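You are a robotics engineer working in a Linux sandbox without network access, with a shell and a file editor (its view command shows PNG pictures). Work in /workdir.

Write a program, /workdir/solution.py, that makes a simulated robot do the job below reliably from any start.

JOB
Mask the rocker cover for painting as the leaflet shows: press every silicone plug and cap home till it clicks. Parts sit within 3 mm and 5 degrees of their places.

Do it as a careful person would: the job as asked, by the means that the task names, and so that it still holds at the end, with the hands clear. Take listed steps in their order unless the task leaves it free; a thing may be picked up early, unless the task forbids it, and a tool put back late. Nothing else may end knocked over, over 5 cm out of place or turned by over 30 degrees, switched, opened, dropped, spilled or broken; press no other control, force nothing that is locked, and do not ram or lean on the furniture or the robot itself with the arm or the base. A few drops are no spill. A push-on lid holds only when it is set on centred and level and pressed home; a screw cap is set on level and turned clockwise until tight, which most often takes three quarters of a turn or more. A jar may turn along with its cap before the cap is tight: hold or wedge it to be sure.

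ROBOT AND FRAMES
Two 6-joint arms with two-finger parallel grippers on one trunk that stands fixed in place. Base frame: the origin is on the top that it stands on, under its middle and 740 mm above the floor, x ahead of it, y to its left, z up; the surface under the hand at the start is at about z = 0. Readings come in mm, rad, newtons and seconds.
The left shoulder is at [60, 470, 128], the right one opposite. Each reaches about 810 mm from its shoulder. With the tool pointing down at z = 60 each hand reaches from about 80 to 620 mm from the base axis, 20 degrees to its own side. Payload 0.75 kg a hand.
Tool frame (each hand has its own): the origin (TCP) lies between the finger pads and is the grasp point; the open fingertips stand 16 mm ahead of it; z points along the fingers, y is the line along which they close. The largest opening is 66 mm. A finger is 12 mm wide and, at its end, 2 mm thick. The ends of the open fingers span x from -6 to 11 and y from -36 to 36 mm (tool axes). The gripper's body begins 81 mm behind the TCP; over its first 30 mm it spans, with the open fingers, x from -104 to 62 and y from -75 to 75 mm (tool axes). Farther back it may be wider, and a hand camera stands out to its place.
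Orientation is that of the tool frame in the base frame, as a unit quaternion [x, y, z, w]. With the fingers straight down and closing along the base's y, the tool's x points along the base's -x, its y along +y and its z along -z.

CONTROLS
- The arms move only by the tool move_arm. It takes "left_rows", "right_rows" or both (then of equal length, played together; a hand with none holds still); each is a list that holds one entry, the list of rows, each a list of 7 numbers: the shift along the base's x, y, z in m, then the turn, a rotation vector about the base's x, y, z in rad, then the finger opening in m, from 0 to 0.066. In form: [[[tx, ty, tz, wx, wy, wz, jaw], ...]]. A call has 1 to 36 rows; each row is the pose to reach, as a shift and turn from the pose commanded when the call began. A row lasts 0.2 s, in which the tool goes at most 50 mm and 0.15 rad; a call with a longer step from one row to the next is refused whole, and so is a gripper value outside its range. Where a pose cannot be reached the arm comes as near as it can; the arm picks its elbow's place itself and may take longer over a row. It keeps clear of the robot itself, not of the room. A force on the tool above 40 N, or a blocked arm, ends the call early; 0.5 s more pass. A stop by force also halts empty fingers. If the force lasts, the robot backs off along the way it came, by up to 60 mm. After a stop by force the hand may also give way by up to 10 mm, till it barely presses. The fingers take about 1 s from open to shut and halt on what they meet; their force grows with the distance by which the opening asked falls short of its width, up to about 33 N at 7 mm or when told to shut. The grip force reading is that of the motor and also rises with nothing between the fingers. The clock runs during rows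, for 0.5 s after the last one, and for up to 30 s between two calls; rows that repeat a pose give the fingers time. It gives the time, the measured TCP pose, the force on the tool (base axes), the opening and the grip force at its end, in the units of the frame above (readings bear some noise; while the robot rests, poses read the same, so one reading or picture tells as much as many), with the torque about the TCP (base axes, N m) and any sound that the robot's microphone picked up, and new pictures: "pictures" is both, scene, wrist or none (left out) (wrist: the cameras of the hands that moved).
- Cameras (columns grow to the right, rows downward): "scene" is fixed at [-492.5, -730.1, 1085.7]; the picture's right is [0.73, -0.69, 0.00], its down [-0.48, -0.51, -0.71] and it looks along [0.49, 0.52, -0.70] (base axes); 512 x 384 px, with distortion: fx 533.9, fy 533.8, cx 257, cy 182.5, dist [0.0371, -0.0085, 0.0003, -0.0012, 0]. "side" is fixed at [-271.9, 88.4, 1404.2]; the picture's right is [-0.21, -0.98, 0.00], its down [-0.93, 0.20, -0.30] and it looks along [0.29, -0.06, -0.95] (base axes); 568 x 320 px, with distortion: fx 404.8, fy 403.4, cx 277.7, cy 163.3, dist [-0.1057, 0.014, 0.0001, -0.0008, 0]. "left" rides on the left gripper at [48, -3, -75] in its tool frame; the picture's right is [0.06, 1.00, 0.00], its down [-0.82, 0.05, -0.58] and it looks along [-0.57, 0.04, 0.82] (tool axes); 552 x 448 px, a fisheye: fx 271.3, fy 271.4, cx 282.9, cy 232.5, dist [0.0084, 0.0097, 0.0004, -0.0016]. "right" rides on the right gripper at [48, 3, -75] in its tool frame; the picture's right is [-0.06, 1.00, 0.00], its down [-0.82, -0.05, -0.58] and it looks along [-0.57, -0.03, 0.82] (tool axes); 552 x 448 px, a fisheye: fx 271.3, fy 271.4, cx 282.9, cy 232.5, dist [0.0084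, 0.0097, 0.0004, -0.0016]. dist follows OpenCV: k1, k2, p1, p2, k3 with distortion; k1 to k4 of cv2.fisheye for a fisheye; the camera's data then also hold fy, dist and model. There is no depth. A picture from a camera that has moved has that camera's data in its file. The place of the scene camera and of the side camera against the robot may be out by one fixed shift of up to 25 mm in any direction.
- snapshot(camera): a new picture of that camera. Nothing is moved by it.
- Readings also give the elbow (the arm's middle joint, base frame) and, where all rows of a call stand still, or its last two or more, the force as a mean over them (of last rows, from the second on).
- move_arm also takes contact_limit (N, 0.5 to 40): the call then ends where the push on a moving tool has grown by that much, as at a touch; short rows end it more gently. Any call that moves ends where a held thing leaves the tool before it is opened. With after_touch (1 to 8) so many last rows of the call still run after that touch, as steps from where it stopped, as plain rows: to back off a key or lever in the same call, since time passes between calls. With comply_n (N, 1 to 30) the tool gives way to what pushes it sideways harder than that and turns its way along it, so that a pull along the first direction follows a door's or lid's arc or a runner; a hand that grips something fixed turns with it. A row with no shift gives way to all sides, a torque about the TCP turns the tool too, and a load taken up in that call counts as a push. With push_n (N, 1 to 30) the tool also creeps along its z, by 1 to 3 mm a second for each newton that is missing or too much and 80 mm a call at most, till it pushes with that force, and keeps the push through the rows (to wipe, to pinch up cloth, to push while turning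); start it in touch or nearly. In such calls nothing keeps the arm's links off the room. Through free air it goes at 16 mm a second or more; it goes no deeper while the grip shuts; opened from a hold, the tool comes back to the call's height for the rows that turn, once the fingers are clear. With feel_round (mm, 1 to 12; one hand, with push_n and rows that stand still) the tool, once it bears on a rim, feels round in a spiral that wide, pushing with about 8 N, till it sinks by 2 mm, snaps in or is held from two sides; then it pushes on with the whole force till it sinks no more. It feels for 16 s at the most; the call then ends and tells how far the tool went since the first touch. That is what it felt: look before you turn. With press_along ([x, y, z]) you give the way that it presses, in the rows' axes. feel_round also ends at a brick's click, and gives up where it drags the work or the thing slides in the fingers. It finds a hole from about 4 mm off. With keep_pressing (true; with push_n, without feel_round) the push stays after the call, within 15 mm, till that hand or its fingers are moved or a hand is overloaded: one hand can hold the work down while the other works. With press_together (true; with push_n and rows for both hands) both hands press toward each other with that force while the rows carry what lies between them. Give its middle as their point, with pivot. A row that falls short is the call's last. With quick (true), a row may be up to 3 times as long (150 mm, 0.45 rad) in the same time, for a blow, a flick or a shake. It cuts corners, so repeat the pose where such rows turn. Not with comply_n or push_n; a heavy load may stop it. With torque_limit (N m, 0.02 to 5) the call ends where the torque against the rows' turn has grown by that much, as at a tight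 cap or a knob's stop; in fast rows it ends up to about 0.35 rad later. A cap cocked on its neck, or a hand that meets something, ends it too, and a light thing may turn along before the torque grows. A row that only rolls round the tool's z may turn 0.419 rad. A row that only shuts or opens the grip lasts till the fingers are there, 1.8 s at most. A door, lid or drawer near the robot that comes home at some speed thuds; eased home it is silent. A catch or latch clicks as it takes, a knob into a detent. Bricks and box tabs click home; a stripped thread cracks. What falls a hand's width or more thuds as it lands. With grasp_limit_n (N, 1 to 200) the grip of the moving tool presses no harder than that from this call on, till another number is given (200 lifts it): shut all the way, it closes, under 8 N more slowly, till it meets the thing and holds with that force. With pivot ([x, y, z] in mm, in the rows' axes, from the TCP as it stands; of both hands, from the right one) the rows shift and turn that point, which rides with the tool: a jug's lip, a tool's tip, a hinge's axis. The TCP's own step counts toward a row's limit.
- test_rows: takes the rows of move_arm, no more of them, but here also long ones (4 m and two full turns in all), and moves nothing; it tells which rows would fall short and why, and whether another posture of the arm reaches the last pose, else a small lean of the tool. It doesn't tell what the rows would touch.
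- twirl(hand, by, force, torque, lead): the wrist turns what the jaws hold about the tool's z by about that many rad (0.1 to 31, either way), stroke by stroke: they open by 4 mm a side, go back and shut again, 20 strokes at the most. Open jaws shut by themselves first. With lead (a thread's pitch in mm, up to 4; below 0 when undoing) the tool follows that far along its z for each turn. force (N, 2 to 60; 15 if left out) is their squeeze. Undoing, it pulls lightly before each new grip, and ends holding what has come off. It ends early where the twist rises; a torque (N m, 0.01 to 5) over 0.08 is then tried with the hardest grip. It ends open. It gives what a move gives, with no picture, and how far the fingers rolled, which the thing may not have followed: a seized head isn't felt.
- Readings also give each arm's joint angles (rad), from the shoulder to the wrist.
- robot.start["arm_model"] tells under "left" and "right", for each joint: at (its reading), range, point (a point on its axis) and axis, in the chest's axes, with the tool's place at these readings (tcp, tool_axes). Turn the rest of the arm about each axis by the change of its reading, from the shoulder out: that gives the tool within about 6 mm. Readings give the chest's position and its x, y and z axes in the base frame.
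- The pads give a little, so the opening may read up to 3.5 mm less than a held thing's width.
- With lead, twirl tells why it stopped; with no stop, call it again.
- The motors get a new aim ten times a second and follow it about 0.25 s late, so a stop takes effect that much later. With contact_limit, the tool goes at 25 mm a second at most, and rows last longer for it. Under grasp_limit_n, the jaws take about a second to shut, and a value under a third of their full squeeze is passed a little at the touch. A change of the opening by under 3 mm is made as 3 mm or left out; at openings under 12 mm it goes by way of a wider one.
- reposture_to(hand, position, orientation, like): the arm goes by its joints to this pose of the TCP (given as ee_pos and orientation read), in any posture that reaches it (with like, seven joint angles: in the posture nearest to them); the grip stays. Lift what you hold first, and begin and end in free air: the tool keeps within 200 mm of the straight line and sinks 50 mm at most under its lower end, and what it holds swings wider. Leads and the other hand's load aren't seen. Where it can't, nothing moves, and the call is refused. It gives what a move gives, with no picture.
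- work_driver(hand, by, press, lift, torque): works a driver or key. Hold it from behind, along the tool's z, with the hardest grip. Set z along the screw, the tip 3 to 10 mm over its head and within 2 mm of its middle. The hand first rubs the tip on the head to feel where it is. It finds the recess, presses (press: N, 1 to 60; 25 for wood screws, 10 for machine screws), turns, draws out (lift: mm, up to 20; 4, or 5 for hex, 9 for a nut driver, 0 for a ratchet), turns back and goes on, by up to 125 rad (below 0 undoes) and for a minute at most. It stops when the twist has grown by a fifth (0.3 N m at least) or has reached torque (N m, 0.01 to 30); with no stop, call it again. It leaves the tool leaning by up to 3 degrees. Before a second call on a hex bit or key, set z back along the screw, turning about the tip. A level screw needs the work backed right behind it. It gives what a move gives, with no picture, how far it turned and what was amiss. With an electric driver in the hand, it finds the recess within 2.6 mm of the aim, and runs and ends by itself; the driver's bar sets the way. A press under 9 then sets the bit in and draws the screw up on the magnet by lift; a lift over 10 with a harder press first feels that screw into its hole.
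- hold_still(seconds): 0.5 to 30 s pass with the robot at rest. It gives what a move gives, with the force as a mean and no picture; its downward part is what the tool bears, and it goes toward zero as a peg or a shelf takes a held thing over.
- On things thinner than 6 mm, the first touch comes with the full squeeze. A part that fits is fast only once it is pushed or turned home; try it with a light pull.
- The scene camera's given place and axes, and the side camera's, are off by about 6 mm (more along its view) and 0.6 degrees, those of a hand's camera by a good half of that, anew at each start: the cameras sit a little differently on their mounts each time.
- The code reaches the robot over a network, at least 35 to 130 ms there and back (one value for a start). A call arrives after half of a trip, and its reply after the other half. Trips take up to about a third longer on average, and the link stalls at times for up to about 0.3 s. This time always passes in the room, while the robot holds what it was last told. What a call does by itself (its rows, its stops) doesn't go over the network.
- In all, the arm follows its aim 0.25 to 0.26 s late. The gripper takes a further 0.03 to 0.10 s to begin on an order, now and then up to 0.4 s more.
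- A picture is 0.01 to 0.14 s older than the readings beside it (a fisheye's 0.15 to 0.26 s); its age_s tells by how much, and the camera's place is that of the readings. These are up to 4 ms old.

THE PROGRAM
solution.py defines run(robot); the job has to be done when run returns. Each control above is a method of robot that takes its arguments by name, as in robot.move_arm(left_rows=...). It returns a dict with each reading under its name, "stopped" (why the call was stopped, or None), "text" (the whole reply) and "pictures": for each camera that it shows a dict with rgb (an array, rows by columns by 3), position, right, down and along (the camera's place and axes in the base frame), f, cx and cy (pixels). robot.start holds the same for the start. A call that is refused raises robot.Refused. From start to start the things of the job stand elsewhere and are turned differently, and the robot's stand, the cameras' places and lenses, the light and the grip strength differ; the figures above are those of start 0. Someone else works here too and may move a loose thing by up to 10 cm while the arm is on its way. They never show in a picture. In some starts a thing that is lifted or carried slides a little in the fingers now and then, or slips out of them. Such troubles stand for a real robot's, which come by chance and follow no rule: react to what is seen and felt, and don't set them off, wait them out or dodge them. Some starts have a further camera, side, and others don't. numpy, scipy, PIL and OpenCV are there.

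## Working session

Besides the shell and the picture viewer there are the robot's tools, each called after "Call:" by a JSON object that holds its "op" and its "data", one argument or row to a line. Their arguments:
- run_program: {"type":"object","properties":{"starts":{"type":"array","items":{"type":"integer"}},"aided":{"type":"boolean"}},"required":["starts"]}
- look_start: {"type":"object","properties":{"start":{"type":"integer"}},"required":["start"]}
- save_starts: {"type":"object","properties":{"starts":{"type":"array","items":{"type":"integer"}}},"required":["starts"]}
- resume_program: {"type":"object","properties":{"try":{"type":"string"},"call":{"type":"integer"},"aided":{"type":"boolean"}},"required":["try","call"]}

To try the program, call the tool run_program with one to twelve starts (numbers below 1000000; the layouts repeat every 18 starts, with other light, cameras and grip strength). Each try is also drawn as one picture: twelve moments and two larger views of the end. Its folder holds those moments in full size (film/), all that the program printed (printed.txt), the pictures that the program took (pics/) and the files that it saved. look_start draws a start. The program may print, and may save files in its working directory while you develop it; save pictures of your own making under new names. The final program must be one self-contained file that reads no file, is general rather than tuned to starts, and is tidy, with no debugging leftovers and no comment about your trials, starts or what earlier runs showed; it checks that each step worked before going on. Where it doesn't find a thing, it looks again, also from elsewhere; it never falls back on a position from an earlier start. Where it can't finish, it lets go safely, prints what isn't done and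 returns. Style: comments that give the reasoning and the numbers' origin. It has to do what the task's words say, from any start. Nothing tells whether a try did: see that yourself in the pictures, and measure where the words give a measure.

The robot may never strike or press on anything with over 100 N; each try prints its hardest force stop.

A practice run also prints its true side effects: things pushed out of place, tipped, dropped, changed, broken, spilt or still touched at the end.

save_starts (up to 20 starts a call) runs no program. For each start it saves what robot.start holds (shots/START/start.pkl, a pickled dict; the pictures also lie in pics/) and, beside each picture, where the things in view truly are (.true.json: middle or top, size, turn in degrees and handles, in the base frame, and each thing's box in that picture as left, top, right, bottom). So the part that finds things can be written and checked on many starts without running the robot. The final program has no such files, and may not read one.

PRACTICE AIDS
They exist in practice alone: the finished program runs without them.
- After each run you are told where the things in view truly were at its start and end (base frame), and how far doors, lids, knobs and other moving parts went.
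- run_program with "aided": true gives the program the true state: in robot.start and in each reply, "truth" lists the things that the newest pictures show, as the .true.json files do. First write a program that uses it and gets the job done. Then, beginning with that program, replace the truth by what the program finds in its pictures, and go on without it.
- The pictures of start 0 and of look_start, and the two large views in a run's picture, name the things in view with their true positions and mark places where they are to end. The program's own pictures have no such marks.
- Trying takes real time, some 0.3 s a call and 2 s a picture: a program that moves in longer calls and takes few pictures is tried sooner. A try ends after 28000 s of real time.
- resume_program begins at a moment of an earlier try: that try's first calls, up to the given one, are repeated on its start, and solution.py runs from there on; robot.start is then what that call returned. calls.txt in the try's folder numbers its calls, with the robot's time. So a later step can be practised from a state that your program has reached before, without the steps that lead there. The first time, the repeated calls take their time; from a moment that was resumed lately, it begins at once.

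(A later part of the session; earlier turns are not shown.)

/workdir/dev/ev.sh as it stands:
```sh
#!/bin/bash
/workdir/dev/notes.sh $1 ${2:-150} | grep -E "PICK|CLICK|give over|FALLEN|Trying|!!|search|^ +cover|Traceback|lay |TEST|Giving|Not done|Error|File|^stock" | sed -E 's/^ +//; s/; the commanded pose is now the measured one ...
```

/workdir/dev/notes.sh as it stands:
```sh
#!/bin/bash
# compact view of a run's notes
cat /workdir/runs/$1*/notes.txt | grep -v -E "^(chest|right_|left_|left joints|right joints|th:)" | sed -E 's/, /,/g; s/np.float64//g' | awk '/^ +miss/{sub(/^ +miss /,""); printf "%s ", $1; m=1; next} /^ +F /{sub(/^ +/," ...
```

```bash
cd /workdir; dev/notes.sh 032_start54 420 | awk '/PICK blu t494/{p=1} /Traceback/{p=0} p' | grep -v -E "^  (costs|boards)"; dev/notes.sh 032_start70 420 | awk '/PICK blu t528/{p=1} /Traceback/{p=0} p' | grep -v -E "^  (costs|boards)"; dev/ev.sh 032_start56 130; dev/ev.sh 032_start64 130
```

```text
PICK blu t494 v56 cost 1.6 [105.0,320.1,5.8] az0.14 -> (0,-132) l - lean -35 sup 0.78 d [0.8,0.3,-0.8] str 0
[-0.6,0.3,-1.0] [0.6,0.2,0.0] 
    jaw 12.9 19.55
    over left 0.05 2.53 [ 46.99 240.  ] 1.27
  held v57 [(79,129),(124,183)] sup [0.63 0.65] tip [4.1,3.0,54.8] tilt [0.7,-2.9] chg [0.7,1.9,2.2] [0.1,-0.4]
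[1.8,-1.7,-2.3] [0.7,-0.4,-1.3] [-1.0,0.4,-1.2] [0.9,0.5,-2.2] 
  held v59 [(51,136),(101,160)] sup [0.51 0.67] tip [1.0,1.9,10.4] tilt [-0.6,-0.6] chg [0.6,0.6,-1.3] [-0.5,-0.1]
[-1.6,-0.8,0.6] [1.4,0.6,-1.6] [-0.6,1.8,-1.7] [0.6,-1.4,0.8] 
  held v61 [(56,133),(116,169)] sup [0.44 0.71] tip [0.4,-0.8,15.5] tilt [-0.6,-0.7] chg [0.3,-0.4,0.4] [-0.3,-0.3]
F -1 [-0.3,-0.3,0.6] [-1.2,4.1,1.4] 13.3   | F 0 [0.5,0.1,0.3] [4.0,-7.3,3.8] 13.3   | F 7 [0.0,-0.2,0.6] [3.7,-11.6,12.3] 13.3   | F 13 [0.0,0.9,0.0] [-1.6,-4.5,17.8] 13.3   | F 19 [1.0,0.9,0.1] [2.1,-14.1,25.7] 13.3   | 
    NOCLICK blue thread plug [   0 -132]
[0.2,-0.5,-1.7] F 0 [0.0,1.0,1.9] [0.4,0.4,7.7] 0.0   | F 7 [0.7,0.7,1.4] [0.3,-3.0,16.2] 0.0   | F 13 [1.1,-0.5,0.4] [1.1,-1.0,20.9] 0.0   | F 19 [0.8,-0.1,-0.7] [0.2,-1.2,26.3] 0.0  SNAP | 
PICK blu t528 v66 cost 1.0 [89.1,342.7,16.9] az0.07 -> (0,-132) l - lean -40 sup 0.75 d [-0.6,-0.0,-0.4] str 0
[0.1,-0.4,1.5] [-0.9,0.0,0.1] 
    jaw 13.2 24.4
    over left 0.01 2.53 [ 46.18 248.  ] 1.36
  held v67 [(80,125),(117,186)] sup [0.59 0.49] tip [3.1,2.8,53.4] tilt [0.6,-1.6] chg [1.0,-0.1,-1.0] [0.2,0.6]
[0.0,0.7,-2.7] [-0.0,-1.5,1.2] [-0.9,1.0,-0.5] [0.6,-1.6,1.1] 
  held v69 [(47,120),(110,164)] sup [0.41 0.63] tip [-0.9,0.7,14.6] tilt [0.3,0.5] chg [-0.9,1.3,0.2] [0.2,-0.0]
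[1.3,0.7,-3.3] [-0.0,0.0,3.9] [-2.4,0.9,0.9] [-0.2,0.3,-0.4] 
  held v71 [(46,122),(106,164)] sup [0.44 0.67] tip [0.3,-0.6,14.2] tilt [0.4,0.5] chg [0.1,-0.3,-0.1] [-0.0,-0.0]
F -1 [-1.0,0.0,3.9] [-0.6,-2.3,-1.8] 13.8   | F 0 [-0.6,0.5,1.4] [-2.3,1.8,4.4] 13.8   | F 7 [-0.3,0.7,0.0] [-1.8,0.1,13.4] 13.8   | F 13 [-0.5,2.7,-1.2] [-2.1,3.7,21.5] 13.8   | F 19 [0.3,4.1,-2.6] [-0.6,-0.2,28.0] 13.8   | 
    NOCLICK blue thread plug [   0 -132]
[-0.2,-0.1,-0.8] F 0 [1.4,1.0,1.9] [0.8,-1.1,9.8] 0.0   | F 7 [2.6,0.2,1.3] [-0.3,-3.6,15.6] 0.0   | F 13 [3.0,-0.5,0.6] [1.7,-1.2,24.2] 0.0   | F 19 [4.0,-2.8,-0.3] [1.4,-5.7,29.2] 0.0   | F 25 [5.9,-6.7,-1.9] [2.7,-9.1,32.1] 0.0   | 
  !! stopped in row 5 (right hand): the force on the tool passed its limit at 40 N (the readings are from after the stop); the commanded pose is now the measured one []
F 30 [6.9,-6.9,-0.9] [0.7,1.6,5.9] 0.0 stopped in row 5 (right hand): the force on the tool passed its limit at 40 N (the readings are from after the stop); the commanded pose is now the measured one  | 

stock [('yel',(0.8)),('red',(0.86)),('red',(0.84)),('red',(0.75)),('blu',(0.82)),('blu',(0.77)),('blu',(0.65)),('blu',(0.66)),('or
PICK yel t126 v28 cost 3.1 [126.9,330.1,16.1] az0.15 -> (-44,120) l l lean 5 sup 0.70 d [-0.4,0.9,-0.9] str 0
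lay left 0.02 0.22 [145.09 421.1   16.14] [0.75 0.64 0.15]
PICK yel t168 v32 cost 0.2 [146.4,421.5,13.5] az0.15 -> (-44,120) l - lean -45 sup 0.83 d [-1.4,-0.3,-0.5] str 0 => ok
PICK red t236 v39 cost 0.1 [-54.6,248.3,28.5] az1.00 -> (0,0) l - lean 15 sup 0.78 d [-0.8,0.1,0.3] str 0 => ok
PICK red t300 v46 cost 0.1 [8.6,318.5,28.3] az1.00 -> (0,-80) l - lean 20 sup 0.76 d [-0.3,0.2,-0.4] str 0 => ok
PICK red t357 v51 cost 1.6 [-46.3,185.6,14.7] az0.37 -> (0,80) l - lean -10 sup 0.92 d [0.0,-0.5,-0.2] str 0 => ok
PICK blu t412 v58 cost 0.2 [13.5,249.5,26.8] az1.00 -> (-48,-120) l - lean 35 sup 0.47 d [-1.4,0.3,0.5] str 0 => ok
PICK blu t471 v63 cost 1.2 [20.3,211.3,17.8] az0.14 -> (-48,40) l - lean 40 sup 0.87 d [-1.4,1.2,0.4] str 0 => ok
PICK blu t548 v72 cost 5.0 [38.7,366.6,5.8] az0.14 -> (-48,-40) l l lean 0 sup 0.78 d [-0.4,0.1,-0.2] str 0
lay left 0.03 0.42 [216.26 357.08   5.77] [0.39 0.91 0.14]
PICK blu t613 v76 cost 0.4 [215.7,355.9,5.8] az0.14 -> (0,-132) l - lean -40 sup 0.67 d [-0.7,1.1,-0.5] str 0 => ok
PICK blu t680 v81 cost 5.9 [-54.6,317.6,17.8] az0.14 -> (-48,-40) l l lean -35 sup 0.88 d [-1.9,0.6,0.2] str 0
lay left 0.04 0.43 [161.43 384.61   5.77] [-0.37  0.92  0.14]
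PICK blu t741 v85 cost 0.4 [162.0,384.8,5.8] az0.14 -> (-48,-40) l - lean -40 sup 0.68 d [-1.2,0.4,-0.5] str 0 => ok
PICK ora t838 v94 cost 0.3 [4.8,-318.2,21.2] az0.00 -> (48,-85) r - lean -45 sup 0.85 d [-1.1,-0.0,-0.7] str 0 => ok
PICK ora t899 v99 cost 3.9 [-123.0,-308.3,9.2] az-0.00 -> (48,-130) r r lean 15 sup 0.87 d [0.2,-0.4,-0.2] str 0
lay right 0.01 0.39 [ 195.56 -392.59    9.17] [ 0.88 -0.47  0.  ]
PICK ora t960 v103 cost 0.4 [195.5,-393.2,9.2] az0.00 -> (48,-130) r - lean -40 sup 0.84 d [-0.2,0.5,-1.5] str 0
lay right 0.01 0.83 [ 150.2  -405.19    9.17] [-0.18 -0.98  0.  ]
PICK ora t1273 v179 cost 0.8 [149.9,-402.1,9.2] az0.00 -> (48,-130) r - lean 55 sup 0.91 d [-0.4,-1.3,-2.0] str 0
!! stopped in row 2 (right hand): the force on the tool passed its limit at 47 N (the readings are from after the stop); the com
NOCLICK orange [  48 -130]
PICK ora t1523 v229 cost 0.1 [48.9,-129.5,80.5] az1.00 -> (48,-130) r - lean 15 sup 0.78 d [0.7,-1.0,0.8] str 0
lay right 1.55 1.67 [ 115.74 -391.67   14.3 ] [0.25 0.83 0.49]
PICK ora t1664 v257 cost 1.0 [117.4,-384.2,9.2] az0.00 -> (48,-130) r - lean -45 sup 0.83 d [-0.7,-0.4,-1.1] str 0
!! stopped in row 5 (right hand): the force on the tool passed its limit at 44 N (the readings are from after the stop); the com
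NOCLICK orange [  48 -130]
PICK ora t1948 v324 cost 0.1 [50.9,-131.1,80.0] az1.00 -> (48,-130) r - lean 15 sup 0.76 d [-0.4,0.8,1.2] str 0
lay right 1.38 1.5 [  20.32 -390.29   13.98] [0.71 0.55 0.44]
PICK ora t2094 v353 cost 3.1 [22.4,-380.5,9.2] az0.00 -> (48,-130) r r lean 10 sup 0.92 d [0.4,0.5,-0.2] str 0
lay right 0.1 1.18 [ 154.94 -404.97    9.17] [-0.99  0.14  0.  ]
PICK ora t2143 v357 cost 1.1 [155.5,-405.0,9.2] az0.00 -> (48,-130) r - lean -45 sup 0.92 d [-0.1,0.2,-1.2] str 0 => ok
PICK gre t2222 v366 cost 1.0 [53.5,-314.6,17.9] az0.00 -> (50,122) r - lean -45 sup 0.90 d [-1.0,-0.0,0.2] str 0 => ok
PICK gre t2297 v375 cost 3.1 [103.9,-305.6,5.9] az0.00 -> (48,-35) r r lean -5 sup 0.88 d [0.1,-0.2,-0.7] str 0
lay right 0.06 1.22 [  52.71 -415.56    5.95] [0.85 0.53 0.  ]
PICK gre t2349 v379 cost 0.9 [51.4,-415.5,5.9] az0.00 -> (48,45) r - lean -40 sup 0.90 d [-0.5,-0.2,-0.0] str 0 => ok
PICK gre t2425 v388 cost 3.1 [-35.2,-322.0,17.9] az0.00 -> (48,-35) r r lean 5 sup 0.89 d [0.0,0.3,1.1] str 0
lay right 0.0 1.16 [  83.56 -403.34    5.95] [0.5  0.86 0.  ]
PICK gre t2485 v392 cost 1.7 [83.4,-402.8,5.9] az0.00 -> (4,134) r - lean -45 sup 0.90 d [-0.3,-0.7,-0.5] str 0 => ok
PICK gre t2581 v407 cost 3.1 [25.5,-277.6,17.9] az0.00 -> (48,-35) r r lean -5 sup 0.90 d [-0.5,-0.6,0.1] str 0
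lay right 0.04 1.19 [  98.27 -397.28    5.95] [0.5  0.86 0.  ]
PICK gre t2636 v411 cost 1.2 [99.1,-397.3,5.9] az0.00 -> (48,-35) r - lean -40 sup 0.89 d [-0.4,-0.3,-0.4] str 0 => ok

stock [('yel',(0.76)),('red',(0.89)),('red',(0.81)),('red',(0.78)),('blu',(0.82)),('blu',(0.82)),('blu',(0.79)),('blu',(0.63)),('o
PICK yel t134 v28 cost 0.3 [-54.1,317.8,28.5] az1.00 -> (-44,120) l - lean 40 sup 0.69 d [-1.0,-0.4,-0.3] str 0
Trying again: no clear way for the left arm.
Trying again: no clear way for the left arm. => ok
PICK red t192 v33 cost 0.1 [-54.5,247.5,27.5] az1.00 -> (0,80) l - lean 15 sup 0.77 d [-0.2,0.3,0.9] str 0 => ok
PICK red t246 v38 cost 0.1 [15.7,219.9,27.8] az1.00 -> (0,0) l - lean 20 sup 0.69 d [-0.0,0.2,0.4] str 0 => ok
PICK red t308 v45 cost 0.3 [71.2,207.8,27.8] az1.00 -> (0,-80) l - lean 35 sup 0.69 d [-0.1,-0.8,0.4] str 0 => ok
PICK blu t376 v56 cost 0.7 [74.8,350.3,17.8] az0.14 -> (-48,-40) l - lean -45 sup 0.86 d [-0.6,-0.3,-0.2] str 0 => ok
PICK blu t460 v67 cost 1.6 [123.9,250.7,5.8] az0.14 -> (-48,40) l - lean 45 sup 0.81 d [-0.3,1.2,0.4] str 0 => ok
PICK blu t524 v72 cost 4.9 [-2.0,265.0,17.8] az0.14 -> (0,-132) l l lean -5 sup 0.85 d [-0.2,0.1,-0.4] str 0
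lay left 0.04 0.78 [203.21 262.39   5.77] [0.41 0.9  0.14]
PICK blu t588 v76 cost 0.7 [204.5,262.8,5.8] az0.14 -> (0,-132) l - lean -35 sup 0.74 d [0.6,-0.3,-0.6] str 0 => ok
search [  4. 280.   0.]
search [-70. 210.   0.]
search [110. 210.   0.]
search [-70. 390.   0.]
search [110. 390.   0.]
search [260. 330.   0.]
search [-70.   0.   0.]
search [110.   0.   0.]
search [ -70. -210.    0.]
search [ 110. -210.    0.]
search [ 260. -330.    0.]
search [ -70. -390.    0.]
search [ 110. -390.    0.]
Giving up: no blue is to be found.
Not done: 1 of 4 of the blues.
Not done: 2 of 2 of the oranges.
Not done: 4 of 4 of the greens.
```

```bash
cd /workdir; wc -l src/*.py dev/xl.py dev/e17.py; cat dev/mk.sh; cat dev/xl.py; cat dev/e17.py
```

```text
   132 src/a_base.py
   150 src/b_kin.py
   202 src/c_view.py
   158 src/d_cover.py
   154 src/e_arm.py
   147 src/f_world.py
   108 src/g_things.py
   211 src/h_parts.py
    38 src/i_look.py
   148 src/j_grip.py
   270 src/k_job.py
   431 src/l_job.py
    41 dev/xl.py
    12 dev/e17.py
  2202 total
#!/bin/bash
cd /workdir; cat src/[a-y]_*.py dev/xl.py dev/$1.py > solution.py
import pickle,time,os,traceback
np.set_printoptions(precision=2,suppress=True,linewidth=190)
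LOG=[]; EV=[]; D=np.pi/180; QUIET=False
def LOG_VIEW(v): v.truth=v.arm.reply.get('truth'); v.t=v.arm.reply['t']; v.index=len(LOG); v.R0,v.p0=v.R,v.p; LOG.append(v)
def fm(a): return np.round(np.asarray(a,float),1).tolist()
def LOG_NOTE(*a): print('   ',*[x if isinstance(x,str) else np.round(x,2) for x in a])
def LOG_FIND(*a): pass
def LOG_COSTS(c): print('  costs',fm(c))
def LOG_END(cap,view,sign,d,u): EV.append(('end',view.index,cap.kind.name,cap.centre,cap.axis,sign,d,u)); print('  end',cap.kind.name[:3],'v%d sup %.2f sign %d facing %.2f dark %.2f uneven %.2f'%(view.index,cap.support,sign,abs(cap.axis@unit(view.p-cap.centre)),d,u))
def LOG_PICK(plan,view,seen,st):
    P=plan.part; EV.append(('pick',view.index,P.kind.name,seen.centre,seen.axis))
    print('PICK',P.kind.name[:3],'t%.0f v%d cost %.1f'%(view.t,view.index,plan.cost),fm(P.centre),'az%.2f'%P.axis[2],'->',plan.place,plan.arm.side[0],plan.taker.side[0] if plan.taker else '-','lean %.0f'%(np.arcsin(-plan.R[2,0])/D),'sup %.2f'%seen.support,'d',fm(seen.centre-P.centre),'str %.0f'%st)
def LOG_MISS(arm,R,p,point=PAD): print('      miss',fm(arm.miss(R,p,point)),'%.1f'%(np.linalg.norm(turn_between(R,arm.pose()[0]))/D))
def LOG_HELD(W,arm,hold,views,fit,home):
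    R,p=arm.pose(); g=hold.moved(R,p); EV.append(('held',[v.index for v in views],hold.kind.name,g.centre,g.axis,fit.centre,fit.axis,home,None,[(k.name,xy) for k,xy in W.filled]))
    print('  held v%d'%views[0].index,[getattr(v,'cover_fit',None) for v in views],'sup',np.round(fit.supports,2),'tip',fm(fit.at(0)-home),'tilt',fm(fit.axis[:2]/D),'chg',fm(fit.at(0)-g.at(0)),fm((fit.axis-g.axis)[:2]/D))
def LOG_PRESS(arm,f,R,p,point): print('      F',f,fm(-arm.miss(R,p,point)),fm(arm.reply[arm.side+'_ft_force']),'%.1f'%arm.jaw,arm.reply['stopped'] or '','SNAP' if 'snap' in arm.reply['text'] else '')
def LOG_BOARDS(W,views):
    o=[]
    for b in W.boards+[W.leaflet]:
        sc,n=b.match(views,b.p[None],np.array([b.yaw]),2.0); o.append('%.0f/%d'%(sc[0],n[0]))
    print('  boards',' '.join(o))
def LOG_PRESSED(W,arm,hold,home,clicked):
    if not clicked: W.measure(arm,hold,home)
def LOG_SEATED(W,views,seen,seated,clicked):
    EV.append(('seated',[v.index for v in views],seen.kind.name,seen.centre,seen.axis))
    print('  SEATED' if clicked else '  NOCLICK','v%d'%views[0].index,[getattr(v,'cover_fit',None) for v in views],np.round(seen.supports,2),fm(seen.centre-seated.centre),fm(seen.axis[:2]/D),'cover',fm(views[1].p-views[1].p0))
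def xdump(robot,W):
    keep=lambda v:{k:x for k,x in v.__dict__.items() if k not in('arm','smooth','warmth','colours','contours')}|{'side':v.arm.side}
    pickle.dump(dict(start=robot.start,log=[keep(v) for v in LOG],ev=EV,moves=MOVES,cal={A.side:A.calibration.__dict__|{'linkage':None} for A in W.arms}),open('log.pkl','wb'))
MOVES=[]
class Spy:
    def __init__(s,r): s.r=r; s.start=r.start; s.Refused=r.Refused; s.snapshot=r.snapshot
    def test_rows(s,**k):
        o=s.r.test_rows(**k)
        if 'every row is in reach' not in o['text']: print('TEST',o['text'][:400])
        return o
    def move_arm(s,**k):
        o=s.r.move_arm(**k); MOVES.append((k,{a:b for a,b in o.items() if a not in('pictures','truth')}))
        if o['stopped'] or 'out of reach' in o['text'] or 'leant' in o['text'] or ('heard' in o['text'] and 'snap' not in o['text']): print('  !!',o['stopped'],[l for l in o['text'].split('\n') if 'heard' in l or 'reach' in l or 'leant' in l])
        return o
real_run=run; JOBS=[]; _init=Job.__init__
def _i(s,r): _init(s,r); JOBS.append(s)
Job.__init__=_i
_start=Job.start
def _s(W): _start(W); print('stock',[(p.kind.name[:3],round(p.support,2)) for p in W.loose],'wall',W.arms[0].wall_y)
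Job.start=_s
def run(robot):
    t0=time.time(); import sys; out=sys.stdout; sys.stdout=open('notes.txt','w',buffering=1); err=''
    try: real_run(Spy(robot))
    except Exception as e: err=repr(e); traceback.print_exc(file=sys.stdout)
    finally: xdump(robot,JOBS[0])
    sys.stdout=out; print(len(JOBS[0].filled),round(time.time()-t0),err)
```

```bash
cd /workdir; cat src/k_job.py src/l_job.py
```

```text
# ---------------------------------------------------------------------------
# The job
# ---------------------------------------------------------------------------
class Trouble(Exception):
    """A step did not go as planned; the caller may try another way."""


class Defeat(Exception):
    """The job cannot be finished."""


SURPRISES = (Trouble, ValueError, cv2.error)       # a fit to a poor picture may come out singular


class Workshop:
    """The robot together with what it knows of the bench.  The world frame is the
    one that the cover had when it was first seen."""

    def __init__(self, robot):
        self.robot = robot
        self.arms = [Arm(robot, side) for side in ("left", "right")]
        self.random = np.random.default_rng(1)
        self.cover, self.boards, self.leaflet = make_cover(), make_boards(), make_leaflet()
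        self.corner = None
        self.loose = []            # parts that lie about
        self.filled = {}           # the part on each place that has one
        self.views = []            # the pictures of the first look round
        self.surveyed = False
        self.missed_at = {}        # for each kind, where a part of it was last seen and then not
        self.to_check = []         # spots at which things may have changed

    def other(self, arm):
        return self.arms[arm is self.arms[0]]

    def nearest_arm(self, point):
        return min(self.arms, key=lambda arm: np.linalg.norm(arm.calibration.shoulder() - point))

    # -- the map ------------------------------------------------------------
    def fixed_solids(self):
        solids = self.cover.solids() + self.corner.solids()
        for board in self.boards:
            solids += board.solids() if board.found else []
        if self.leaflet.found:
            solids += self.leaflet.solids()
        else:                      # it may stand anywhere behind the cover
            solids += [step + [FLANGE[0], 0, 0] for step in leaflet_steps(0, 340)]
        shoulders = [arm.calibration.shoulder() * [1, 1, 0] for arm in self.arms]
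        for foot in shoulders:     # plate, waist and shoulder
            solids += [circle(foot + z * UP, r) for r, z in ((103, 22), (76, 80), (60, 175))]
        mast = np.mean([foot - arm.linkage.shoulder * [1, 1, 0] for foot, arm in zip(shoulders, self.arms)], 0)
        return solids + [circle(mast + 90 * UP, 50), circle(mast + [-10, 0, 900], 32)]

    def terrain(self, arm, parts=None, postures=None):
        """The map for one arm's moves, with these loose parts and the other arm in these postures."""
        other = self.other(arm)
        solids = self.fixed_solids()
        for th in [other.th] if postures is None else postures:
            solids += arm_solids(other, th)
        if not self.surveyed:      # a part upright on a board is 44 mm high
            solids.append(corners((-300, -500, 0), (300, 500, 46)))
        parts = [*(self.loose if parts is None else parts), *self.filled.values()]
        return Terrain(solids + [part.outline() for part in parts])

    def room(self, arm, without=None):
        """The maps for planning, with the other arm out of the way."""
        parked = [self.other(arm).linkage.angles(*self.home(self.other(arm)))]
        clutter = [part for part in self.loose if part is not without]
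        return Room(self.terrain(arm, [], parked), self.terrain(arm, clutter, parked))

    # -- moving and looking -------------------------------------------------
    def travel(self, arm, goal, terrain=None, **options):
        path = route(arm, terrain or self.terrain(arm), arm.th, goal)
        if path is None:
            raise Trouble(f"no clear way for the {arm.side} arm")
        arm.move(path, **options)

    def rise(self, arm):
        """Straight up, till the arm is free to travel."""
        terrain = self.terrain(arm)
        for _ in range(3):
            if terrain.travel_gap(arm, arm.th) > -4:
                return
            R, p = arm.pose()
            way = way_up(arm, terrain, R, p)
            if way is None:
                return arm.move(arm.line(R, p + np.clip(130 - p[2], 0, 80) * UP), step=12)
            arm.move(way, step=12)

    def home(self, arm):
        """High, before its own shoulder: there the arm is clear of everything."""
        return hand_axes(0.0, 0.0), np.array([280, 0.9 * arm.linkage.shoulder[1], 280])

    def park(self, arm):
        goal = arm.linkage.angles(*self.home(arm))
        if np.abs(goal - arm.th).max() > 0.1:
            self.travel(arm, goal, hold=0)

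    def view(self, arm):
        """The arm's picture from where it now rests."""
        picture = arm.reply["pictures"].pop(arm.side, None) or self.robot.snapshot(camera=arm.side)["pictures"][arm.side]
        view = View(picture, arm.th, arm.jaw, arm.gains)
        view.arm = arm
        view.hide_fingers(arm.calibration.mount)
        view.R, view.p = arm.calibration.camera(arm.th)
        LOG_VIEW(view)
        return view

    def go_to_best(self, arm, candidates, merit, terrain):
        """Goes to the best of these postures that can be reached, and takes a picture."""
        arm.jaw_aim = JAW_OPEN
        merit = merit - 0.05 * np.abs(candidates - arm.th).max(1) - 0.1 * strain(arm, candidates)
        for k in np.argsort(-merit)[:6]:
            path = route(arm, terrain, arm.th, candidates[k])
            if path is not None:
                return arm.move(path, picture=True)
        raise Trouble(f"the {arm.side} camera cannot get a view")

    def look(self, arm, candidates, merit, terrain):
        self.go_to_best(arm, candidates, merit, terrain)
        return self.view(arm)

    # -- getting started ----------------------------------------------------
    def persist(self, action, *arguments):
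        for _ in range(4):
            try:
                return action(*arguments)
            except SURPRISES as surprise:
                print(f"Trying again: {surprise}.")
        raise Defeat("the arms cannot get a look round the bench")

    def raise_arms(self):
        start = self.robot.start
        for arm in self.arms[::-1]:
            picture = start["pictures"][arm.side]
            R, p = arm.linkage.pose(arm.th)
            stated = Rotation.from_matrix(np.stack([picture[k] for k in ("right", "down", "along")], 1)).as_matrix()
            views = [View(picture, arm.th, arm.jaw)]
            R_home, p_home = self.home(arm)
            t = np.linspace(0, 1, 8)[1:, None]
            arm.move(arm.linkage.angles(turn(t * turn_between(R_home, R)) @ R, p + t * (p_home - p)), picture=True)
            views.append(View(arm.reply["pictures"][arm.side], arm.th, arm.jaw))
            arm.calibration.mount = fit_mount(views, R.T @ stated, R.T @ (picture["position"] - p))
            arm.home_view = self.view(arm)
            arm.gains = arm.home_view.gains = white_balance(arm.home_view)
            self.views.append(arm.home_view)

    def find_cover(self):
        """Looks down from high up, short of where the leaflet could be, till the cover shows."""
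        arm = self.arms[0]
        for x, y, heading in ((245, 100, -0.7), (230, 60, -0.3), (265, 130, -1.2), (250, 20, 0.0),
                              (250, 200, -1.0), (260, 120, 0.0), (220, 150, -1.6), (270, 60, -0.9)):
            arm.move([arm.linkage.angles(hand_axes(heading, 0.0), np.array([x, y, 210.0]))], picture=True)
            view = self.view(arm)
            covariance = track_cover(view, self.cover, self.filled) if search_cover(view) else None
            if covariance is not None:
                arm.calibration.add(view.th, view.R, view.p, covariance)
                self.other(arm).calibration.stand_with(arm.calibration)
                self.views.append(view)
                self.cover.found = True
                # Till it has been seen, the side wall is taken to touch the left arm's foot.
                self.corner = make_corner((400, arm.calibration.shoulder()[1] + 110))
                arm.wall_y = self.corner.p[1]
                return
        raise Trouble("the rocker cover is not to be seen")

    def find_corner(self, arm):
        view = arm.home_view
        view.R, view.p = arm.calibration.camera(view.th)
        self.corner.locate([view], (90, 120), 0)
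        arm.wall_y = self.corner.p[1]

    def learn_from(self, view):
        calibration = view.arm.calibration
        if len(calibration.sightings) < 3:
            search_cover(view)
        covariance = track_cover(view, self.cover, self.filled)
        if covariance is not None:
            calibration.add(view.th, view.R, view.p, covariance)
        self.views.append(view)

    def calibrate(self, arm):
        """Looks at the cover in postures as unlike one another as can be."""
        terrain = self.terrain(arm)
        marks = np.array([(*xy, kind.z_mouth + 1) for kind, xy in PLACES])
        tried = [arm.th]
        while len(arm.calibration.sightings) < 6:
            if len(tried) > 14:
                raise Trouble(f"the {arm.side} camera does not make out the cover")
            th, eyes, shown = viewpoints(arm, terrain, marks, 170, 240, self.random)
            steep = unit(eyes - marks.mean(0))[:, 2]
            unlike = np.linalg.norm((th[:, None] - tried) * [1, 1.5, 1.5, 1, 1, 0.5], axis=-1).min(1)
            # The first views, with the arm's errors still unknown, must show all bores from above.
            boldness = 0.1 if len(arm.calibration.sightings) < 2 else 0.7
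            merit = 1.5 * np.minimum(shown.mean(1), 0.9 - 0.4 * boldness) + np.minimum(steep, 1 - 0.3 * boldness)
            self.learn_from(self.look(arm, th, merit + boldness * np.minimum(unlike, 1), terrain))
            tried.append(arm.th)

    def survey(self, arm, targets, count, nearest=190, farthest=270, known=()):
        """Takes pictures, each from where it adds most to what is known of the targets."""
        terrain = self.terrain(arm)
        screens = Terrain(self.fixed_solids())

        def worth(eyes, shown):
            return sight_information(eyes, targets, shown * in_sight(screens, eyes, targets) * steep_enough(eyes, targets))

        views = list(known)
        for _ in range(count):
            so_far = 0.03 * np.eye(3) + sum(worth(view.p, view.shows(targets)) for view in views)
            th, eyes, shown = viewpoints(arm, terrain, targets, nearest, farthest, self.random)
            views.append(self.look(arm, th, np.linalg.slogdet(so_far + worth(eyes, shown))[1].mean(1), terrain))
        return views[len(known):]

    def locate(self, thing, views, span, swing):
        """Finds a big thing in those views that show most of where it last was."""
        outline = placed(thing.edges[:, :3], thing.R, thing.p)
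        views = sorted(views, key=lambda v: -v.shows(outline).sum() / np.sqrt(np.linalg.norm(v.p - thing.p)))
        return thing.locate(views[:8], span, swing)

    def find_cover_again(self, arm):
        """Looks for the cover within the 10 cm by which it may have been moved."""
        R, p = self.cover.R, self.cover.p
        outline = placed(self.cover.edges[:, :3] * [1.4, 1.2, 1], R, p) + 50 * UP
        self.cover.locate(self.survey(arm, outline, 3, 220, 300), (110, 110), 0.5)
        self.cover.found = True
        swing = self.cover.R @ R.T
        self.filled = {place: part.moved(swing, self.cover.p - swing @ p) for place, part in self.filled.items()}
        LOG_NOTE("cover", self.cover.p, self.cover.yaw, self.cover.quality)

    def take_stock(self, views, around, radius):
        """Brings the list of loose parts up to date within `radius` mm of a point."""
        for part in list(self.loose):
            showing = [view for view in views if view.shows(part.outline()).mean() > 0.6]
            if np.linalg.norm((part.centre - around)[:2]) < radius and len(showing) >= 2:
                self.loose.remove(part)
                fit = fit_part(part, showing, 3.0)
                if fit.support > 0.55:
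                    self.loose.append(fit)
                else:
                    self.missed_at[part.kind] = part.centre
        # The leaflet shows parts in their colours, so it is walled off.
        ground = Terrain(self.fixed_solids() + [solid + 500 * UP for solid in self.leaflet.solids()])
        for kind in KINDS:
            if any((kind, xy) not in self.filled for xy in kind.places):
                self.loose += find_parts(kind, views, ground, around, radius, [*self.loose, *self.filled.values()])
        self.loose = [at_rest(part, ground) for part in self.loose]

    def start(self):
        """Calibrates both arms on the cover, and maps the bench on both sides of it."""
        self.raise_arms()
        self.persist(self.find_cover)
        sides = []
        for arm, side in zip(self.arms, (1, -1)):
            self.persist(self.calibrate, arm)
            if side > 0:
                self.find_corner(arm)
            cells = np.array([(x, side * y, 15.0) for x in range(-130, 171, 30) for y in range(180, 441, 30)])
            sides.append((self.persist(self.survey, arm, cells, 7), cells.mean(0)))
            for view in sides[-1][0]:
                self.learn_from(view)
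            self.persist(self.park, arm)
        for view in self.views:
            view.R, view.p = view.arm.calibration.camera(view.th)
            view.covariance = CALIBRATED
        for board in self.boards:
            self.locate(board, self.views, (40, 40), 0.3)
        self.locate(self.leaflet, self.views, (70, 150), 0.3)
        self.find_corner(self.arms[0])
        for views, middle in sides:
            self.take_stock(views, middle, 300)
        self.surveyed = True


# Pushes in N.  Parts click at 7 to 19; at about that, the grip begins to slide down a plug's taper.
GRIPPED_PUSHES, BARE_PUSHES = (7, 13, 19), (7, 13, 19, 25, 30)


@dataclass
class Plan:
    """How an arm is to take a part that is meant for a place.  If `taker` is set, the part
    cannot be seated from that hold and is first laid down so that this arm can take it."""
    cost: float
    arm: Arm
    part: Part
    place: tuple
    taker: Arm
    R: np.ndarray
    p: np.ndarray
    jaw: float


class Job(Workshop):
    def __init__(self, robot):
        super().__init__(robot)
        self.plan = None           # the plan that is being followed
        self.hold = None           # its part, in the tool's frame, while that is in the fingers
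        self.upset = False         # whether a step has broken off

    def open_places(self, kind):
        return [xy for xy in kind.places if (kind, xy) not in self.filled]

    def home_of(self, kind, xy):
        """Where the tip of a seated part is."""
        return self.cover.R @ np.r_[xy, kind.z_home] + self.cover.p

    def seated(self, kind, xy):
        return Part(kind, self.home_of(kind, xy) + kind.length / 2 * UP, UP)

    def at_hand(self, kind):
        """The loose parts of a kind, without those that have defeated every try."""
        return [part for part in self.loose if part.kind is kind and part.failures < 6]
< truncated lines 311-413 >
        LOG_PICK(plan, view, seen, intruding)
        LOG_BOARDS(self, [view])
        if seen.support < 0.45 or np.linalg.norm(seen.centre - part.centre) > 5 or intruding > 60 * (1 + part.failures):
            return self.give_over(arm, part, way[0])
        swing = about(2, np.cross(part.axis, seen.axis)[2])
        R, p = swing @ plan.R, seen.centre + swing @ (plan.p - part.centre)
        arm.jaw_aim = plan.jaw
        arm.move(arm.line(R, p + 10 * (len(way) - 1) * UP))
        if not (arm.can_reach(arm.line(R, p)) and arm.reach(R, p + (part.kind.r_top + 10) * UP)
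                and arm.reach(R, p, tolerance=1.2, step=4.0)):
            return self.give_over(arm, part, way[0])
        arm.grip(0, GENTLE_GRIP if part.kind.cap else FULL_GRIP)
        hold = hold_of(seen, *arm.pose())
        hold.centre[1] = 0                 # the fingers have centred it
        LOG_NOTE("jaw", arm.jaw, plan.jaw)
        if not 0.55 * (plan.jaw - 9) < arm.jaw < plan.jaw - 2:
            arm.grip(plan.jaw)
            return self.give_over(arm, part, way[0])
        self.loose.remove(part)
        self.plan, self.hold = plan, hold
        self.rise(arm)

    def lay_down(self):
        """Lays the held part on a bare spot, turned so that it can be taken and seated from there."""
        arm, taker, hold, kind = self.plan.arm, self.plan.taker, self.hold, self.hold.kind
        self.park(self.other(arm))
        room, takers_room = self.room(arm), self.room(taker)
        table = seating_costs(taker, kind, self.home_of(kind, self.plan.place), takers_room)
        cost, R, p = layings(arm, taker, hold, room, self.random)
        options = []
        for k in np.argsort(cost)[:30 if taker is arm else 90]:
            way = way_up(arm, room.cluttered, R[k], p[k]) if np.isfinite(cost[k]) else None
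            if way is not None:
                laid = at_rest(hold.moved(R[k], p[k]), room.firm, 0.4, 12)
                again, *_, slant = grasps(taker, laid, takers_room)
                onward = (again + np.minimum(cost_at(slant, table), 5 + table.min())).min()
                options.append((cost[k] + min(onward, 20), k, way, laid))
        if not options:
            self.plan.taker = arm
            raise Trouble(f"there is no room to lay the {kind.name} down")
        total, k, way, laid = min(options, key=lambda option: option[0])
        LOG_NOTE("lay", taker.side, cost[k], total, laid.centre, laid.axis)
        self.travel(arm, way[-1], room.cluttered)
        for height in (30, 8, 0):
            arm.move(arm.line(R[k], p[k] + height * UP), step=8)
        self.let_go(replace(laid, relaid=laid.relaid + 1))

    def let_go(self, part):
        """Opens the fingers, leaving the part about there, and sees how it has come to rest."""
        arm = self.plan.arm
        arm.grip(arm.jaw + LET_GO + 2)
        self.hold = None
        self.loose.append(part)
        self.rise(arm)
        self.look_round(part.centre, 50, 3)

    # -- seating it ---------------------------------------------------------
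    def stand_over(self, arm, hold, home):
        """Brings the held part over its place, and the other hand's camera to watch it there."""
        watcher, kind = self.other(arm), hold.kind
        room = self.room(arm)
        screens = Terrain(self.fixed_solids() + [part.outline() for part in self.filled.values()])
        cost, R, p = seatings(arm, hold, home, room)
        mouth = home + (kind.z_mouth - kind.z_home + 3) * UP
        options = []
        for k in np.argsort(cost)[[0, 1, 2, 4, 7, 11, 16]]:
            way = way_up(arm, room.cluttered, R[k], p[k]) if cost[k] < min(cost.min() + 1.5, 7) else None
            if way is not None:
                terrain = self.terrain(watcher, postures=[way[0], way[-1]])
                over = p[k] + mouth - home
                th, merit = watch_postures(watcher, terrain, screens, R[k], over, mouth,
                                           over + R[k] @ arm.calibration.mount[1], self.random)
                options.append((cost[k] - np.max(merit - 0.1 * strain(watcher, th), initial=-9), k, way, terrain, th, merit))
        if not options:
            return False
        total, k, way, terrain, th, merit = min(options, key=lambda option: option[0])
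        LOG_NOTE("over", arm.side, cost[k], merit.max(initial=0), np.degrees([np.arctan2(-hold.axis[0], -hold.axis[2]), HEADINGS[k]]), way[0][2])
        self.park(watcher)
        self.travel(arm, way[-1], room.cluttered, picture=True)
        self.go_to_best(watcher, th, merit, terrain)
        return True

    def measure(self, arm, hold):
        """The held part as both hands' cameras see it, with their poses taken from the cover itself.
        Put into the tool's frame by the joint readings, it takes up whatever error these still have."""
        R, p = arm.pose()
        views = [self.view(arm), self.view(self.other(arm))]
        views[1].hide_hand(R, p, arm.jaw)
        tracked = [track_cover(view, self.cover, self.filled, least=0.35) is not None for view in views]
        # The fingers hide too much of it to tell its tilt well, so that is held to what it
        # was, unless another fits much better: then the part has slipped.
        best = fit_part(hold.moved(R, p), views, 6.0, (4.0, 0.02))
        for slip in (0, 0.35, -0.35, 0.7, -0.7) if best.support < 0.55 else ():
            guess = hold.moved(about(1, slip), PAD - about(1, slip) @ PAD).moved(R, p)
            fit = fit_part(guess, views, 8.0, (8.0, 0.15))
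            best = fit if fit.support > best.support + 0.12 else best
        LOG_HELD(self, arm, hold, views, best, self.home_of(hold.kind, self.plan.place))
        if not any(tracked) or best.support < 0.3:
            self.cover.found = False
            self.other(arm).setbacks.append(self.other(arm).th)
            raise Trouble(f"the {hold.kind.name} and its place are not to be seen together")
        return hold_of(best, R, p)

    def start_in(self, arm, home):
        """Lines the held part up and lowers it some way into its bore or over its pin.
        These take it from 2 mm off; a try that stops on the rim is made again."""
        depth = self.hold.kind.z_mouth - self.hold.kind.z_home
        for attempt in range(12):
            hold = self.hold = self.measure(arm, self.hold)
            (R, p), tip = arm.pose(), hold.at(0)
            off, tilt = R @ tip + p - home, np.cross(R @ hold.axis, UP)
            if np.linalg.norm(tilt) > 0.15:        # it has slipped: the hand must stand otherwise
                return False
            if np.linalg.norm(off[:2]) < 0.8 + 0.07 * attempt and off[2] < depth + 7 and np.linalg.norm(tilt) < 0.05:
                way = arm.line(R, home - R @ tip + (depth - 10) * UP)
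                arm.move(way, step=2.5)
                LOG_PRESS(arm, -1, R, home - R @ tip, tip)
                if -arm.miss(R, home - R @ tip, tip)[2] < depth - 4:
                    return True
                arm.play([arm.th], way[-1])
                arm.move(arm.line(R, arm.pose()[1] + 5 * UP))
            else:
                R = turn(tilt) @ R if np.linalg.norm(tilt) > 0.025 else R
                gap = 3.5 if np.linalg.norm(off[:2]) < 6 else 12
                arm.reach(R, home - R @ tip + (depth + gap) * UP, tip, tolerance=0.6)
        arm.setbacks.append(arm.th)
        return False

    def seat(self):
        arm, kind, xy = self.plan.arm, self.hold.kind, self.plan.place
        home = self.home_of(kind, xy)
        self.hold.tries += 1
        if self.hold.tries % 4 == 0 or not self.stand_over(arm, self.hold, home):
            self.plan.taker = arm
            return
        arm.clicked = False
        if not self.start_in(arm, home):
            return self.rise(arm)
        R, tip = arm.pose()[0], self.hold.at(0)
        if kind.cap:                       # once the pin fills it, a cap can be gripped hard
            arm.move(arm.line(R, home - R @ tip + UP), step=2.5)
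            arm.grip(0)
        arm.press(R, home - R @ tip, tip, GRIPPED_PUSHES)
        LOG_NOTE("CLICK" if arm.clicked else "NOCLICK", kind.name, xy)
        if not arm.clicked:
            return self.let_go(replace(self.hold, centre=self.seated(kind, xy).centre + 1.5 * UP, axis=UP, tamps=0))
        self.filled[kind, xy], self.hold = self.seated(kind, xy), None
        arm.grip(2 * kind.r_top + LET_GO)
        self.rise(arm)
        self.park(self.other(arm))

    def half_seated(self, kind):
        """A part that stands in or on an open place of its kind, and that place."""
        for part, xy in itertools.product(self.at_hand(kind), self.open_places(kind)):
            off = part.centre - self.seated(kind, xy).centre
            if np.linalg.norm(off[:2]) < 3.5 and off[2] < 9 and abs(part.axis[2]) > 0.97 and part.tamps < 3:
                return part, xy
        return None

    def tamp(self, part, xy):
        """Pushes a part home with the shut fingertips, which cannot slide along it as a grip does."""
        part.tamps += 1
        top, R = self.seated(part.kind, xy).at(part.kind.length), hand_axes(HEADINGS, 0.2)
        p = top - R @ FINGERTIP
        costs = {arm: self.room(arm, without=part).awkwardness(arm, R, p, 0.0, 0.0) for arm in self.arms}
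        arm = min(costs, key=lambda arm: costs[arm].min())
        R, p = R[costs[arm].argmin()], p[costs[arm].argmin()]
        self.park(self.other(arm))
        way = way_up(arm, self.terrain(arm), R, p)
        if way is None:
            raise Trouble(f"the fingertips cannot get at the {part.kind.name}")
        arm.jaw_aim = 0
        self.travel(arm, way[-1], picture=True)
        view = self.view(arm)
        if track_cover(view, self.cover, self.filled, least=0.35) is None:
            self.cover.found = False
            raise Trouble("the cover is not where it was")
        # Where the camera finds the fingertips, put into the tool's frame by the joint readings.
        (R_mount, p_mount), (R_read, p_read) = arm.calibration.camera_in_tool(), arm.pose()
        tip = R_read.T @ (view.p + view.R @ R_mount.T @ (FINGERTIP - p_mount) - p_read)
        arm.clicked = False
        above = top + (part.centre[2] + part.kind.length / 2 - top[2] + 5) * UP
        borne = arm.reach(R, above - R @ tip, tip) and arm.press(R, top - R @ tip, tip, BARE_PUSHES)
        LOG_NOTE("TAMP CLICK" if arm.clicked else "TAMP NOCLICK", part.kind.name, xy, borne, part.tamps, tip - FINGERTIP)
        # What bears the hardest push again and again at that height has clicked unheard.
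        if arm.clicked or (borne and part.tamps == 3 and arm.miss(R, top - R @ tip, tip)[2] > -1.5):
            self.loose.remove(part)
            self.filled[part.kind, xy] = self.seated(part.kind, xy)
        else:
            arm.setbacks.append(arm.th)
        self.rise(arm)
        if part in self.loose:
            self.look_round(part.centre, 50, 3)

    # -- the whole of it ----------------------------------------------------
    def recover(self):
        """Gets the hands clear after a step has broken off, and notes a part that has fallen."""
        if self.hold is not None and not self.plan.arm.holding():
            fallen, self.hold = self.hold.moved(*self.plan.arm.pose()), None
            self.missed_at[fallen.kind] = fallen.centre
            self.to_check.append(fallen.centre)
            LOG_NOTE("FALLEN", fallen.centre)
        for arm in self.arms:
            self.rise(arm)
        if not self.cover.found:
            self.find_cover_again(next(arm for arm in self.arms if not arm.holding()))

    def step(self, kind):
        if self.upset or (self.hold is not None and not self.plan.arm.holding()):
            self.recover()
            self.upset = False
        elif self.hold is not None:
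            self.lay_down() if self.plan.taker else self.seat()
        elif self.to_check:
            self.look_round(self.to_check.pop(), 130, 5)
        elif not self.at_hand(kind):
            self.search(kind)
        elif half_seated := self.half_seated(kind):
            self.tamp(*half_seated)
        elif kind.cap and not all(cap.end_seen for cap in self.at_hand(kind)):
            self.look_into(next(cap for cap in self.at_hand(kind) if not cap.end_seen))
        elif plan := self.choose(kind):
            self.pick(plan)
        else:
            for part in self.at_hand(kind):
                part.failures += 2
                self.to_check.append(part.centre)

    def fill(self, kind):
        for _ in range(15 * len(kind.places) + 15):
            if not self.open_places(kind):
                return
            try:
                self.step(kind)
            except SURPRISES as surprise:
                print(f"Trying again: {surprise}.")
                self.upset = True
        raise Defeat(f"a {kind.name} would not go home")

    def inspect(self):
        """Looks the cover over, and opens again each place whose part is in none of the pictures."""
        arm = self.nearest_arm(self.cover.p)
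        self.park(self.other(arm))
        tops = np.array([part.at(part.kind.length) for part in self.filled.values()])
        views = self.survey(arm, tops, 3)
        views = [view for view in views if track_cover(view, self.cover, self.filled, least=0.35) is not None]
        for (place, part), top in zip(list(self.filled.items()), tops):
            face = circle(top, 0.6 * part.kind.r_top)
            shares = [(view.sample(view.colours, view.project(face)) == KINDS.index(part.kind) + 1).mean()
                      for view in views if view.shows(face).all()]
            LOG_NOTE("inspect", part.kind.name, np.array(shares))
            if len(shares) >= 2 and max(shares) < 0.1 and not any(
                    fit_part(part, [view], 2.0, (1.0, 0.03)).support > 0.3 for view in views):
                del self.filled[place]

    def clear_away(self):
        """Lays down what is still held, and takes both hands up and out of the way."""
        for _ in range(4):
            try:
                self.recover()
                if self.hold is not None:
                    self.plan.taker = self.plan.arm
                    self.lay_down()
                for arm in self.arms:
                    arm.jaw_aim = JAW_OPEN
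                    self.park(arm)
                return
            except SURPRISES as surprise:
                print(f"Trying again: {surprise}.")


def run(robot):
    job = Job(robot)
    try:
        job.start()
        for _ in range(2):
            for kind in KINDS:
                job.fill(kind)
            job.persist(job.inspect)
            if len(job.filled) == len(PLACES):
                break
    except (Defeat, *SURPRISES) as defeat:
        print(f"Giving up: {defeat}.")
    if job.cover.found:
        job.clear_away()
    for kind in KINDS:
        if job.open_places(kind):
            print(f"Not done: {len(job.open_places(kind))} of {len(kind.places)} of the {kind.name}s.")
```

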